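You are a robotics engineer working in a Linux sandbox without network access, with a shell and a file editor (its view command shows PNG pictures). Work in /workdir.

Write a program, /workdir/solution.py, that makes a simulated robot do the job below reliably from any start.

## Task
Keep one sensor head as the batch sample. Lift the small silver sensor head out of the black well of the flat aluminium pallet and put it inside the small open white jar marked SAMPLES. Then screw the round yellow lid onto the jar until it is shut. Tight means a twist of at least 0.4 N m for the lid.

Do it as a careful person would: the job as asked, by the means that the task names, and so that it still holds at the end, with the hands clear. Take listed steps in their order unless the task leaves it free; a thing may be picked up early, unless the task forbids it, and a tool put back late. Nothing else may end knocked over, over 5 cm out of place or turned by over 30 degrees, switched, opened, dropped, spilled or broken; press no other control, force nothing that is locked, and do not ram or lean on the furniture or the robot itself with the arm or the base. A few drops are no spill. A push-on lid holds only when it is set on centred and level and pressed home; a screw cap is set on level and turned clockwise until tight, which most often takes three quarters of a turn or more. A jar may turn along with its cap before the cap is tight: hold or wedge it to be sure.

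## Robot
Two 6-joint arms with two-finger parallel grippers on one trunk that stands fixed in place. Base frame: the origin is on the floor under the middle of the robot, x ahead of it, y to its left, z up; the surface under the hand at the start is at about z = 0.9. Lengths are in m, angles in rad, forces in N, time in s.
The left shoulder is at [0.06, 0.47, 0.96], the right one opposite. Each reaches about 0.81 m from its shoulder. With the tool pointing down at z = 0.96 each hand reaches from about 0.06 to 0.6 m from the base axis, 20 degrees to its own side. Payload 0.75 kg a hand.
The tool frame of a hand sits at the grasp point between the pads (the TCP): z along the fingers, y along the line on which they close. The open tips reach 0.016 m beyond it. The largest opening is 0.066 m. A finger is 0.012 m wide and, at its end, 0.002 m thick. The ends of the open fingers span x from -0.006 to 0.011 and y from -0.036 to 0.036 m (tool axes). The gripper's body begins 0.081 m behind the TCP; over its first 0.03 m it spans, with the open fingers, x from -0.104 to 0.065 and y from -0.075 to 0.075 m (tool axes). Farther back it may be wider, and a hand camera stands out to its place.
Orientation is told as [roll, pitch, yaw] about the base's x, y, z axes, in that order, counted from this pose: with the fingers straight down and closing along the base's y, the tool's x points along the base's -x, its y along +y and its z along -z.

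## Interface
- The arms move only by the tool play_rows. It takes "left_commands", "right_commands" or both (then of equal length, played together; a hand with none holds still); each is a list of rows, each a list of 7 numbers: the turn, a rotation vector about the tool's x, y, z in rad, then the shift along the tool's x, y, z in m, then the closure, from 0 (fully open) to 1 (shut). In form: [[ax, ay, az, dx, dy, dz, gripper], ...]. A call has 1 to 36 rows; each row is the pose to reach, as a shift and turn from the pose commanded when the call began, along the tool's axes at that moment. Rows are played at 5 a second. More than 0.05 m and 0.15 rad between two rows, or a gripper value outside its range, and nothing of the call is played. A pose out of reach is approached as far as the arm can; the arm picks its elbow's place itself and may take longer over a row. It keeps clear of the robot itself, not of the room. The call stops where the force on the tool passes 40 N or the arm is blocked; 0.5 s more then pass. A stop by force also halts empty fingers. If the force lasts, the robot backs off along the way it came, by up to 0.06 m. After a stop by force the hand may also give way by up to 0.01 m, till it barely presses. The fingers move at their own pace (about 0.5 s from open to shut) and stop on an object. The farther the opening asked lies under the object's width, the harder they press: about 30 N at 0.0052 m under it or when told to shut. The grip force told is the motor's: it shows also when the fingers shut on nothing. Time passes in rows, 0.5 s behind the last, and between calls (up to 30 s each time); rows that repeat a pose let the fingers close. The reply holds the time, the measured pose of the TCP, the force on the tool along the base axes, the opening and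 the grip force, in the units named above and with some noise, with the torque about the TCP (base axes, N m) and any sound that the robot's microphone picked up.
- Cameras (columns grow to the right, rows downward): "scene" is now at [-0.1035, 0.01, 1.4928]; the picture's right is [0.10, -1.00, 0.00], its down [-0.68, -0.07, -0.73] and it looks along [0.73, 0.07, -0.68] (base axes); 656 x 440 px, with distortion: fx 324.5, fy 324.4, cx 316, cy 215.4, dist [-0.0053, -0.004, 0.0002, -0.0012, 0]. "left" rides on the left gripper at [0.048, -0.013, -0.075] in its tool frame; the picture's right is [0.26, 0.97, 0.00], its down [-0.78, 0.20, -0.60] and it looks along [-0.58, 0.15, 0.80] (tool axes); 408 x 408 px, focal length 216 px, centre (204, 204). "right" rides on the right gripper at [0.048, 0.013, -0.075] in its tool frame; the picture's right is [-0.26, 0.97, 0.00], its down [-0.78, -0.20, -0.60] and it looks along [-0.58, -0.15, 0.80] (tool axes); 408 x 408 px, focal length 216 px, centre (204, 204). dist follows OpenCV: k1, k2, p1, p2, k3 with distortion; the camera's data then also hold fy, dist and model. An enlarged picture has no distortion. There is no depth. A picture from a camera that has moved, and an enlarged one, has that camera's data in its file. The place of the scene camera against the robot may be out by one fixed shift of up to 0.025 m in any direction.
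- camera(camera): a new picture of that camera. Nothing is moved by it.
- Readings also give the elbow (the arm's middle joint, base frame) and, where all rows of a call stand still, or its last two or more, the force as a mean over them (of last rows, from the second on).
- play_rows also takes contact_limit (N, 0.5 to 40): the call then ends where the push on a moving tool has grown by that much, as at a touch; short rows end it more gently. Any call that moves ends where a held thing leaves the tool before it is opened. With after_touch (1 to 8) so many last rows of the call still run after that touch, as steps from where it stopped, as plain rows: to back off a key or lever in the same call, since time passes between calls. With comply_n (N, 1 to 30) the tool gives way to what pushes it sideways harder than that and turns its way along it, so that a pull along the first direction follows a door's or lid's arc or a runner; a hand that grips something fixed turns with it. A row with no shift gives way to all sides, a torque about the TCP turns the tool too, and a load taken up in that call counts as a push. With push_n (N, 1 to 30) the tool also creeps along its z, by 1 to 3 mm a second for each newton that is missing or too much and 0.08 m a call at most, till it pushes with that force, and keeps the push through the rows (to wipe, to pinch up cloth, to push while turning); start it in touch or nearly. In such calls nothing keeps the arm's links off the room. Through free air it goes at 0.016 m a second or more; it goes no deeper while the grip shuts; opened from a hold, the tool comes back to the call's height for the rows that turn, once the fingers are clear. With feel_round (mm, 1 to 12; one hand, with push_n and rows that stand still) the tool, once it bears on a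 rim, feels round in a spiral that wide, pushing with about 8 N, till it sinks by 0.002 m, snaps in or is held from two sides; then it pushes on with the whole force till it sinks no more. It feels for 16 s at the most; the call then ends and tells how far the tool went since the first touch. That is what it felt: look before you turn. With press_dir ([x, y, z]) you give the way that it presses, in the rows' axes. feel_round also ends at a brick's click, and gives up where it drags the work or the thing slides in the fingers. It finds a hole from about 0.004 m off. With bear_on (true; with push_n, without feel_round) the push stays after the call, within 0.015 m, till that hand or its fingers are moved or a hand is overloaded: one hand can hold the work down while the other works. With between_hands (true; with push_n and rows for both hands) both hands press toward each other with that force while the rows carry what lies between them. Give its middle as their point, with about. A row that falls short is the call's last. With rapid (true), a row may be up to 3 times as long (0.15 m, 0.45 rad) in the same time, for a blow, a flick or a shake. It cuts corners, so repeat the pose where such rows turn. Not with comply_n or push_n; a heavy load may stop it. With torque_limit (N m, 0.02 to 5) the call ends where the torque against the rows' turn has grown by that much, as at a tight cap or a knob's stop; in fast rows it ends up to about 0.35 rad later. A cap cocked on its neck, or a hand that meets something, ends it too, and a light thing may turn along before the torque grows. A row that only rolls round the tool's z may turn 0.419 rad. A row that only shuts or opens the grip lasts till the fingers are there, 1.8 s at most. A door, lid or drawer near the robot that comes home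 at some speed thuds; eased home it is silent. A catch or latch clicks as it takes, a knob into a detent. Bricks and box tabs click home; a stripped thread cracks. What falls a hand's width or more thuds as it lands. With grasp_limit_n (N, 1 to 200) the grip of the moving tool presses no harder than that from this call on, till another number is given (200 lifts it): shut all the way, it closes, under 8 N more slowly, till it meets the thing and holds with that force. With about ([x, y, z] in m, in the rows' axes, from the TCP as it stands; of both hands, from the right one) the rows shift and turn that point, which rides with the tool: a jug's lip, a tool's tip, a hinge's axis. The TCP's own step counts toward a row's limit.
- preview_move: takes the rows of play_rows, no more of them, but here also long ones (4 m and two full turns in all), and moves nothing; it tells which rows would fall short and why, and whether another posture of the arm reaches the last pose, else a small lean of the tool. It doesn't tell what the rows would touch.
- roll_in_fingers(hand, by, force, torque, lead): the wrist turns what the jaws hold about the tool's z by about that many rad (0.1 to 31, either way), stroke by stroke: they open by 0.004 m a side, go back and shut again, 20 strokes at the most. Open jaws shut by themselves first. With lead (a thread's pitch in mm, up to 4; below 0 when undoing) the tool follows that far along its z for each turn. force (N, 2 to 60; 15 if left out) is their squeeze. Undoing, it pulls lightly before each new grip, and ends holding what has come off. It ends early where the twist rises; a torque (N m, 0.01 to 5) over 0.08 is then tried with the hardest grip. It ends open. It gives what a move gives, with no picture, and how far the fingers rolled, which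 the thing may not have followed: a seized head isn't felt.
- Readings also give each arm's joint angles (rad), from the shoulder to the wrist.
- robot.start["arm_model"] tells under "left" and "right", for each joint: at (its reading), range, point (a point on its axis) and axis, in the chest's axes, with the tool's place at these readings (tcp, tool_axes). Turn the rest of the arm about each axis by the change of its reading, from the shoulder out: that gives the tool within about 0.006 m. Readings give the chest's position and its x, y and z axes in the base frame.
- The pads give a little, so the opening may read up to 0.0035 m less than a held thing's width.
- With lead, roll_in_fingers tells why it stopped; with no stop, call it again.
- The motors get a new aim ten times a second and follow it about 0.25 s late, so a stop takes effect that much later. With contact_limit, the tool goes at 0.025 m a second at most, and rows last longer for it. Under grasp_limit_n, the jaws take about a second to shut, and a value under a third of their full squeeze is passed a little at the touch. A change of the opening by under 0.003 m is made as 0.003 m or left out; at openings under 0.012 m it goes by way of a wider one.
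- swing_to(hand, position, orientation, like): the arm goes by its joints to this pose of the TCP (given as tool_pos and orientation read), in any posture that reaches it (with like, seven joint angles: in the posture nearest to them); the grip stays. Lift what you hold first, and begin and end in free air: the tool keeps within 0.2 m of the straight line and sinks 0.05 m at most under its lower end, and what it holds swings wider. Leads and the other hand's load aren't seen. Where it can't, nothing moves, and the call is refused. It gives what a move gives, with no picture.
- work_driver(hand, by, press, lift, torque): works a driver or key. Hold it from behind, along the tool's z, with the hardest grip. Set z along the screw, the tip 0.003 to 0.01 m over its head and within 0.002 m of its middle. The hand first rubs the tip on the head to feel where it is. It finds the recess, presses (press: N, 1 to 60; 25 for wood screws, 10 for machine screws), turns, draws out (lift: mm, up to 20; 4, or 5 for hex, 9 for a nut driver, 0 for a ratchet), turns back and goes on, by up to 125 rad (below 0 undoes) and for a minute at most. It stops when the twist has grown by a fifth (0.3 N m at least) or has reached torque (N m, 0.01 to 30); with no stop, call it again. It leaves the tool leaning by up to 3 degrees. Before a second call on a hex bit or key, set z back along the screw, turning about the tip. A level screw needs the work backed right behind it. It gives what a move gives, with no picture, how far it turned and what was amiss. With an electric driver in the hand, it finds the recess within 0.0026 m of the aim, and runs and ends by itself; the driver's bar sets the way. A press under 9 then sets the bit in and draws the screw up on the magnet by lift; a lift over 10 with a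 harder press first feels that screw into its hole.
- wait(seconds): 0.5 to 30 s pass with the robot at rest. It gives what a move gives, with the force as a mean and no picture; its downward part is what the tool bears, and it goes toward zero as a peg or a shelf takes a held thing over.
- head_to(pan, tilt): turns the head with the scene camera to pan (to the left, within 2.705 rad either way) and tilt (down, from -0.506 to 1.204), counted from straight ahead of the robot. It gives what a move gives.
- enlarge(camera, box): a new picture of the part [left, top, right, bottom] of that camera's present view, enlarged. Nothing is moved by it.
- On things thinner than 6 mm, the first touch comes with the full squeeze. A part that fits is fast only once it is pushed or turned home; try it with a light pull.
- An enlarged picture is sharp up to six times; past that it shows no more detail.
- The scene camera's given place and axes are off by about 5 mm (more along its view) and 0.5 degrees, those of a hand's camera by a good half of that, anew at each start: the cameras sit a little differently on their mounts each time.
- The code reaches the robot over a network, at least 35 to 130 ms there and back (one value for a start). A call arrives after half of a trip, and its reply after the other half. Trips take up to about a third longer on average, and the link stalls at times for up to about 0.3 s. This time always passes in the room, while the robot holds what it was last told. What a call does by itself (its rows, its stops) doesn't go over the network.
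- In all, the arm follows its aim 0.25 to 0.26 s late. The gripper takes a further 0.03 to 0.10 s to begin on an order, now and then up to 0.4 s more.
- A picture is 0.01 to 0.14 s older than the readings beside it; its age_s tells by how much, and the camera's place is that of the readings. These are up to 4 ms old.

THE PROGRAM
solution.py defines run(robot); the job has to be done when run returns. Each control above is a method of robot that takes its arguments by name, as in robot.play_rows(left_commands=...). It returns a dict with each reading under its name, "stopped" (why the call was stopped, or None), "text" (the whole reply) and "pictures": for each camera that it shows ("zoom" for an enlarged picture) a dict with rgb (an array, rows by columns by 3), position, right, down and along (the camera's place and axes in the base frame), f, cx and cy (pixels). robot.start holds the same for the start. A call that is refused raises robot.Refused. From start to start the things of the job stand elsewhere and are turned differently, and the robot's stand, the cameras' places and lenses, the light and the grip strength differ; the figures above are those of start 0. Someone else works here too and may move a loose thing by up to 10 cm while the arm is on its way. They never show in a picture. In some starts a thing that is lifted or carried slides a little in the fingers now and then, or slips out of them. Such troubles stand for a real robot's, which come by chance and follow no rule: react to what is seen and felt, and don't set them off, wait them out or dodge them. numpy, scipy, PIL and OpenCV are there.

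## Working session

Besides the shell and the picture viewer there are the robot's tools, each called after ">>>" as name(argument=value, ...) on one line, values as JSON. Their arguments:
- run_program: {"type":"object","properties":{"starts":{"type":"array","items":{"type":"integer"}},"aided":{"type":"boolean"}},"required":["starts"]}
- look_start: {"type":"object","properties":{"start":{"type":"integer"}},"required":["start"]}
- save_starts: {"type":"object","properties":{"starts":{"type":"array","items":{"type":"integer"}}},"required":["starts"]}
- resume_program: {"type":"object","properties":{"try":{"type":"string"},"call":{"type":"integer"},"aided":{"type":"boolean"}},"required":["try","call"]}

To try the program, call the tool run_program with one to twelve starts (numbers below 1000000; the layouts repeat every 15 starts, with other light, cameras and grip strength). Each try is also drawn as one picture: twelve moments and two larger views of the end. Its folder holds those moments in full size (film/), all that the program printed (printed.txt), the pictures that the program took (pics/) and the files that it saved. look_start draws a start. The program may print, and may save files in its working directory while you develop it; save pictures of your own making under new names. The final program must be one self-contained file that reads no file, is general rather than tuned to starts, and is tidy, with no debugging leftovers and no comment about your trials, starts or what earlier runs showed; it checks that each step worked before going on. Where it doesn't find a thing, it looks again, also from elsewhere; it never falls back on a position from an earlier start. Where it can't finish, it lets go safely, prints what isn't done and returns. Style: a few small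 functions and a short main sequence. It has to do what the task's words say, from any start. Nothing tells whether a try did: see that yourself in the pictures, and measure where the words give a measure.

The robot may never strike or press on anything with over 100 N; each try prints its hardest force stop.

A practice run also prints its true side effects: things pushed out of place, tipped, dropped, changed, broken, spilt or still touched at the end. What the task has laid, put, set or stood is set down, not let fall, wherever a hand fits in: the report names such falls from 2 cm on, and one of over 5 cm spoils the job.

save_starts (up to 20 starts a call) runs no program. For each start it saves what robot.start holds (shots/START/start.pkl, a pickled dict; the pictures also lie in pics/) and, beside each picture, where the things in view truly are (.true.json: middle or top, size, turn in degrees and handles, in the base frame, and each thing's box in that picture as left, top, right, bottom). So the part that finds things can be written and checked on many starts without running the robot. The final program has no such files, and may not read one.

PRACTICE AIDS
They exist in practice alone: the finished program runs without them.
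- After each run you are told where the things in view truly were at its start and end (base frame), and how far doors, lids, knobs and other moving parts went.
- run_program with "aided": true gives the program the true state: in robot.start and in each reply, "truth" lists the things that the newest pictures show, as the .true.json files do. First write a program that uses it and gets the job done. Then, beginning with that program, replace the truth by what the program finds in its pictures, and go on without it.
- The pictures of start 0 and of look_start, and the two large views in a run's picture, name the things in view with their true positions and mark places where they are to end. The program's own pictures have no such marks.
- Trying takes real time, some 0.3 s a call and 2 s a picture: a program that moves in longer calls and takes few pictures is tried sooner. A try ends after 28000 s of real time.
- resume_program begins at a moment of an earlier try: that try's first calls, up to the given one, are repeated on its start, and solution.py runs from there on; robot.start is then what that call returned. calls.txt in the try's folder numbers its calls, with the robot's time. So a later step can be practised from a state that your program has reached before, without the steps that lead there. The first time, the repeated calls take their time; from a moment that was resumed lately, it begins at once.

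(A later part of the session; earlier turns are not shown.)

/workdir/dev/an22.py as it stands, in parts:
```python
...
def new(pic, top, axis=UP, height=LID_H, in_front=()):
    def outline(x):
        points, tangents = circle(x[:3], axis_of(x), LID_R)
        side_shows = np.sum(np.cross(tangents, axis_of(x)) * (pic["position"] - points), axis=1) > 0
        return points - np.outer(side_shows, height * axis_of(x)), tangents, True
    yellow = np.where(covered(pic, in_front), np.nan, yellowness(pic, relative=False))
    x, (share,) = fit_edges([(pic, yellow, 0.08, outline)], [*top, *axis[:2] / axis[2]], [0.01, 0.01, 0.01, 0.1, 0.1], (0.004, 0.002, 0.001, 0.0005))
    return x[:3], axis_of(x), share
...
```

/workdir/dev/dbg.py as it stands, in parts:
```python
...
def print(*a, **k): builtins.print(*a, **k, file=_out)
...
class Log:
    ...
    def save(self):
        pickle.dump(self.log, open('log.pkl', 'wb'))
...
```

View /workdir/pics/s2.png

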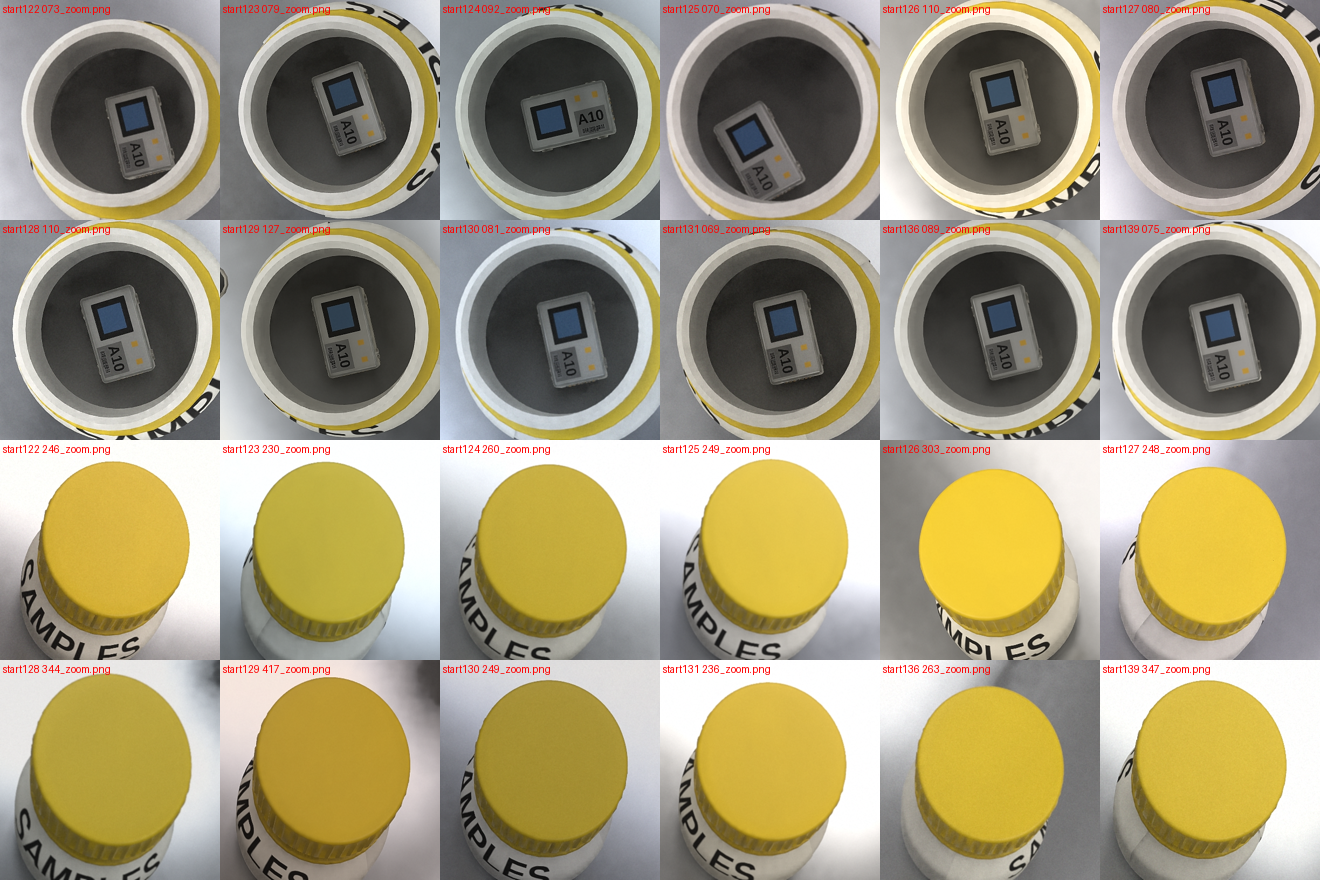

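View /workdir/pics/s3.png

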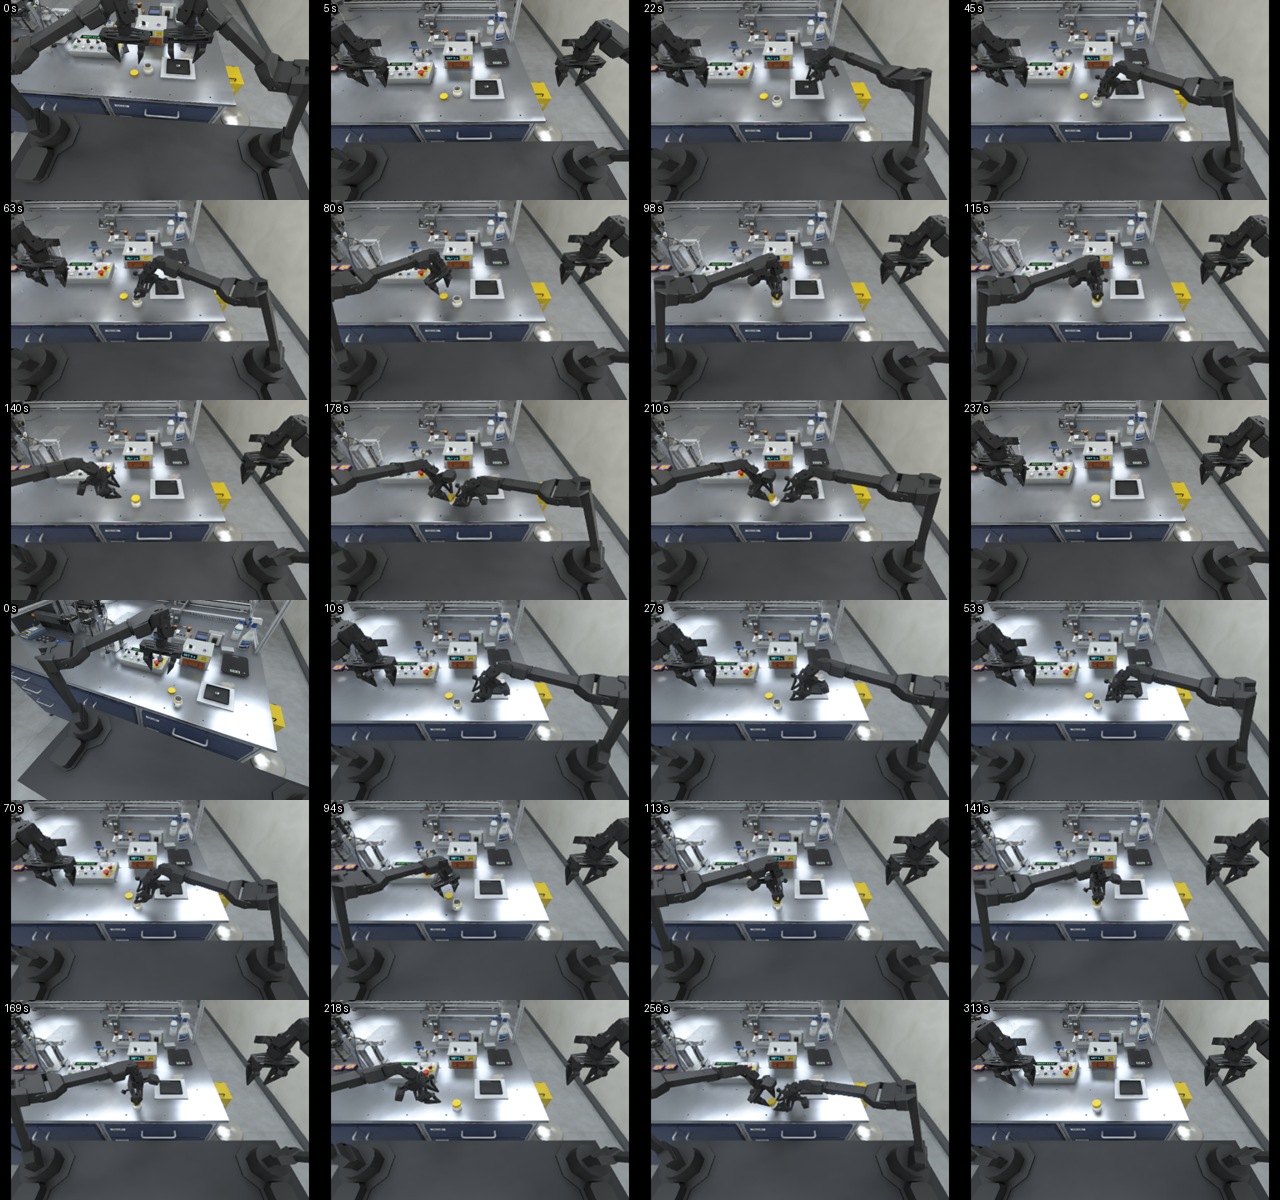

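```bash
cd /workdir; for r in 043_start110 043_start114; do echo $r; grep -n -i -B3 -A3 "stop\|left the" runs/$r/calls.txt | head -20; done; python - <<'E'
import glob,os,re
from PIL import Image, ImageDraw
for r in ['043_start110','043_start114']:
    print(r,' '.join(os.path.basename(f)[:-4] for f in sorted(glob.glob('runs/%s/pics/*.png'%r),key=lambda f:int(os.path.basename(f).split('_')[0]))))
E
```

```text
043_start110
043_start114
043_start110 000_scene 000_left 000_right 002_zoom 003_zoom 005_zoom 006_zoom 008_scene 009_zoom 010_scene 011_zoom 012_scene 013_zoom 016_right 017_zoom 019_right 020_zoom 021_zoom 025_zoom 029_zoom 030_right 031_zoom 036_right 037_zoom 039_right 040_zoom 041_zoom 045_zoom 047_zoom 050_zoom 061_right 062_zoom 065_zoom 067_zoom 069_zoom 083_zoom 084_zoom 088_left 089_zoom 092_left 093_zoom 097_zoom 100_zoom 105_zoom 116_zoom 118_zoom 119_zoom 122_zoom 131_zoom 143_zoom 159_left 160_zoom 162_zoom 166_zoom 170_zoom 183_left 184_left 185_zoom 187_zoom 189_zoom 191_zoom 199_zoom 218_left 219_zoom 221_zoom 224_zoom 226_zoom 238_zoom 240_zoom 287_left 288_zoom
043_start114 000_scene 000_left 000_right 002_zoom 003_zoom 005_zoom 006_zoom 009_scene 010_zoom 011_scene 012_zoom 013_scene 014_zoom 017_right 018_zoom 022_left 023_zoom 026_zoom 027_left 028_zoom 030_zoom 037_zoom 060_right 061_zoom 063_right 064_zoom 065_zoom 069_zoom 071_zoom 080_zoom 094_right 095_zoom 098_zoom 102_zoom 107_zoom 122_zoom 123_zoom 127_left 128_zoom 131_left 132_zoom 134_zoom 135_left 136_zoom 139_zoom 143_zoom 154_zoom 155_left 156_zoom 159_zoom 160_zoom 173_left 174_zoom 176_left 177_zoom 180_zoom 183_zoom 189_zoom 200_zoom 201_left 202_zoom 205_zoom 206_zoom 211_zoom 218_zoom 223_zoom 225_zoom 228_zoom 239_zoom 257_left 258_zoom 261_zoom 262_left 263_zoom 265_zoom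 268_zoom 280_left 281_left 282_zoom 284_zoom 286_zoom 292_zoom 299_zoom 318_left 319_zoom 322_zoom 323_left 324_zoom 326_zoom 329_zoom 340_zoom 342_zoom 398_left 399_zoom 401_left 402_zoom 404_zoom 408_zoom 414_zoom 435_left 436_zoom
```

```bash
cd /workdir; python - <<'E'
from PIL import Image, ImageDraw
w=250; S=Image.new('RGB',(5*w,2*w))
for k,(r,ns) in enumerate([('043_start110',['143_zoom','159_left','170_zoom','183_left','184_left']),('043_start114',['239_zoom','257_left','268_zoom','280_left','281_left'])]):
    for j,n in enumerate(ns):
        im=Image.open('runs/%s/pics/%s.png'%(r,n)).convert('RGB').resize((w,w)); ImageDraw.Draw(im).text((3,3),r[-3:]+' '+n,fill=(255,0,0)); S.paste(im,(j*w,k*w))
S.save('pics/s.png')
E
sed -n '146,156p' runs/043_start110/calls.txt; echo; sed -n '238,250p' runs/043_start114/calls.txt
```

```text
146 164.8 s enlarge
147 166.2 s play_rows
148 167.4 s play_rows
149 169.3 s play_rows
150 170.5 s play_rows
151 172.7 s play_rows
152 174.3 s play_rows
153 176.3 s play_rows
154 177.3 s play_rows
155 178.1 s swing_to
156 184.5 s play_rows

238 284.0 s play_rows
239 286.6 s play_rows
240 288.2 s play_rows
241 290.6 s play_rows
242 291.7 s play_rows
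243 292.5 s swing_to
244 298.9 s play_rows
245 299.1 s camera
246 299.4 s camera
247 299.7 s enlarge
248 302.3 s play_rows
249 302.4 s enlarge
250 304.1 s play_rows
```

View /workdir/pics/s.png

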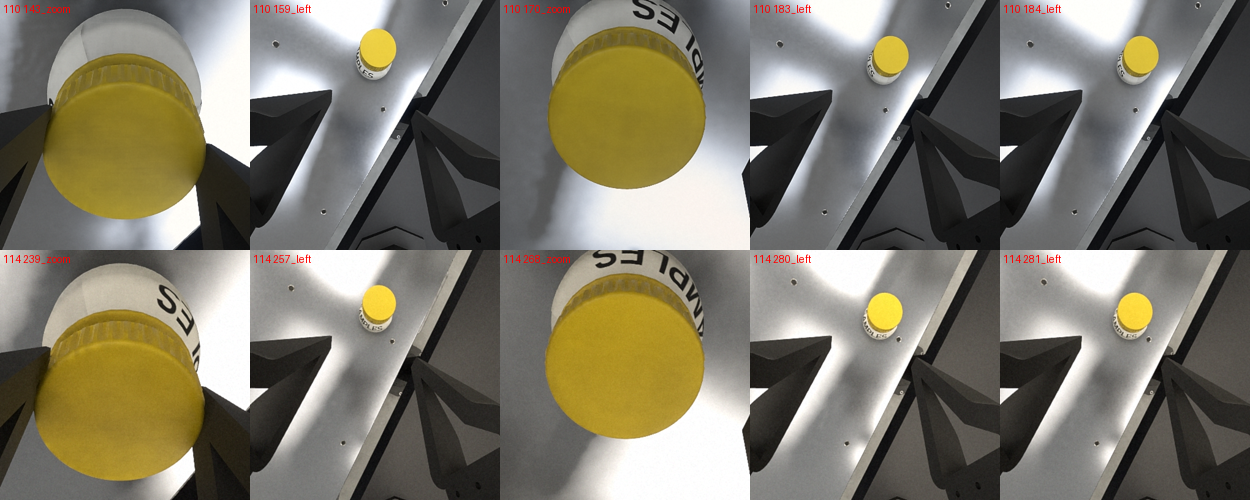

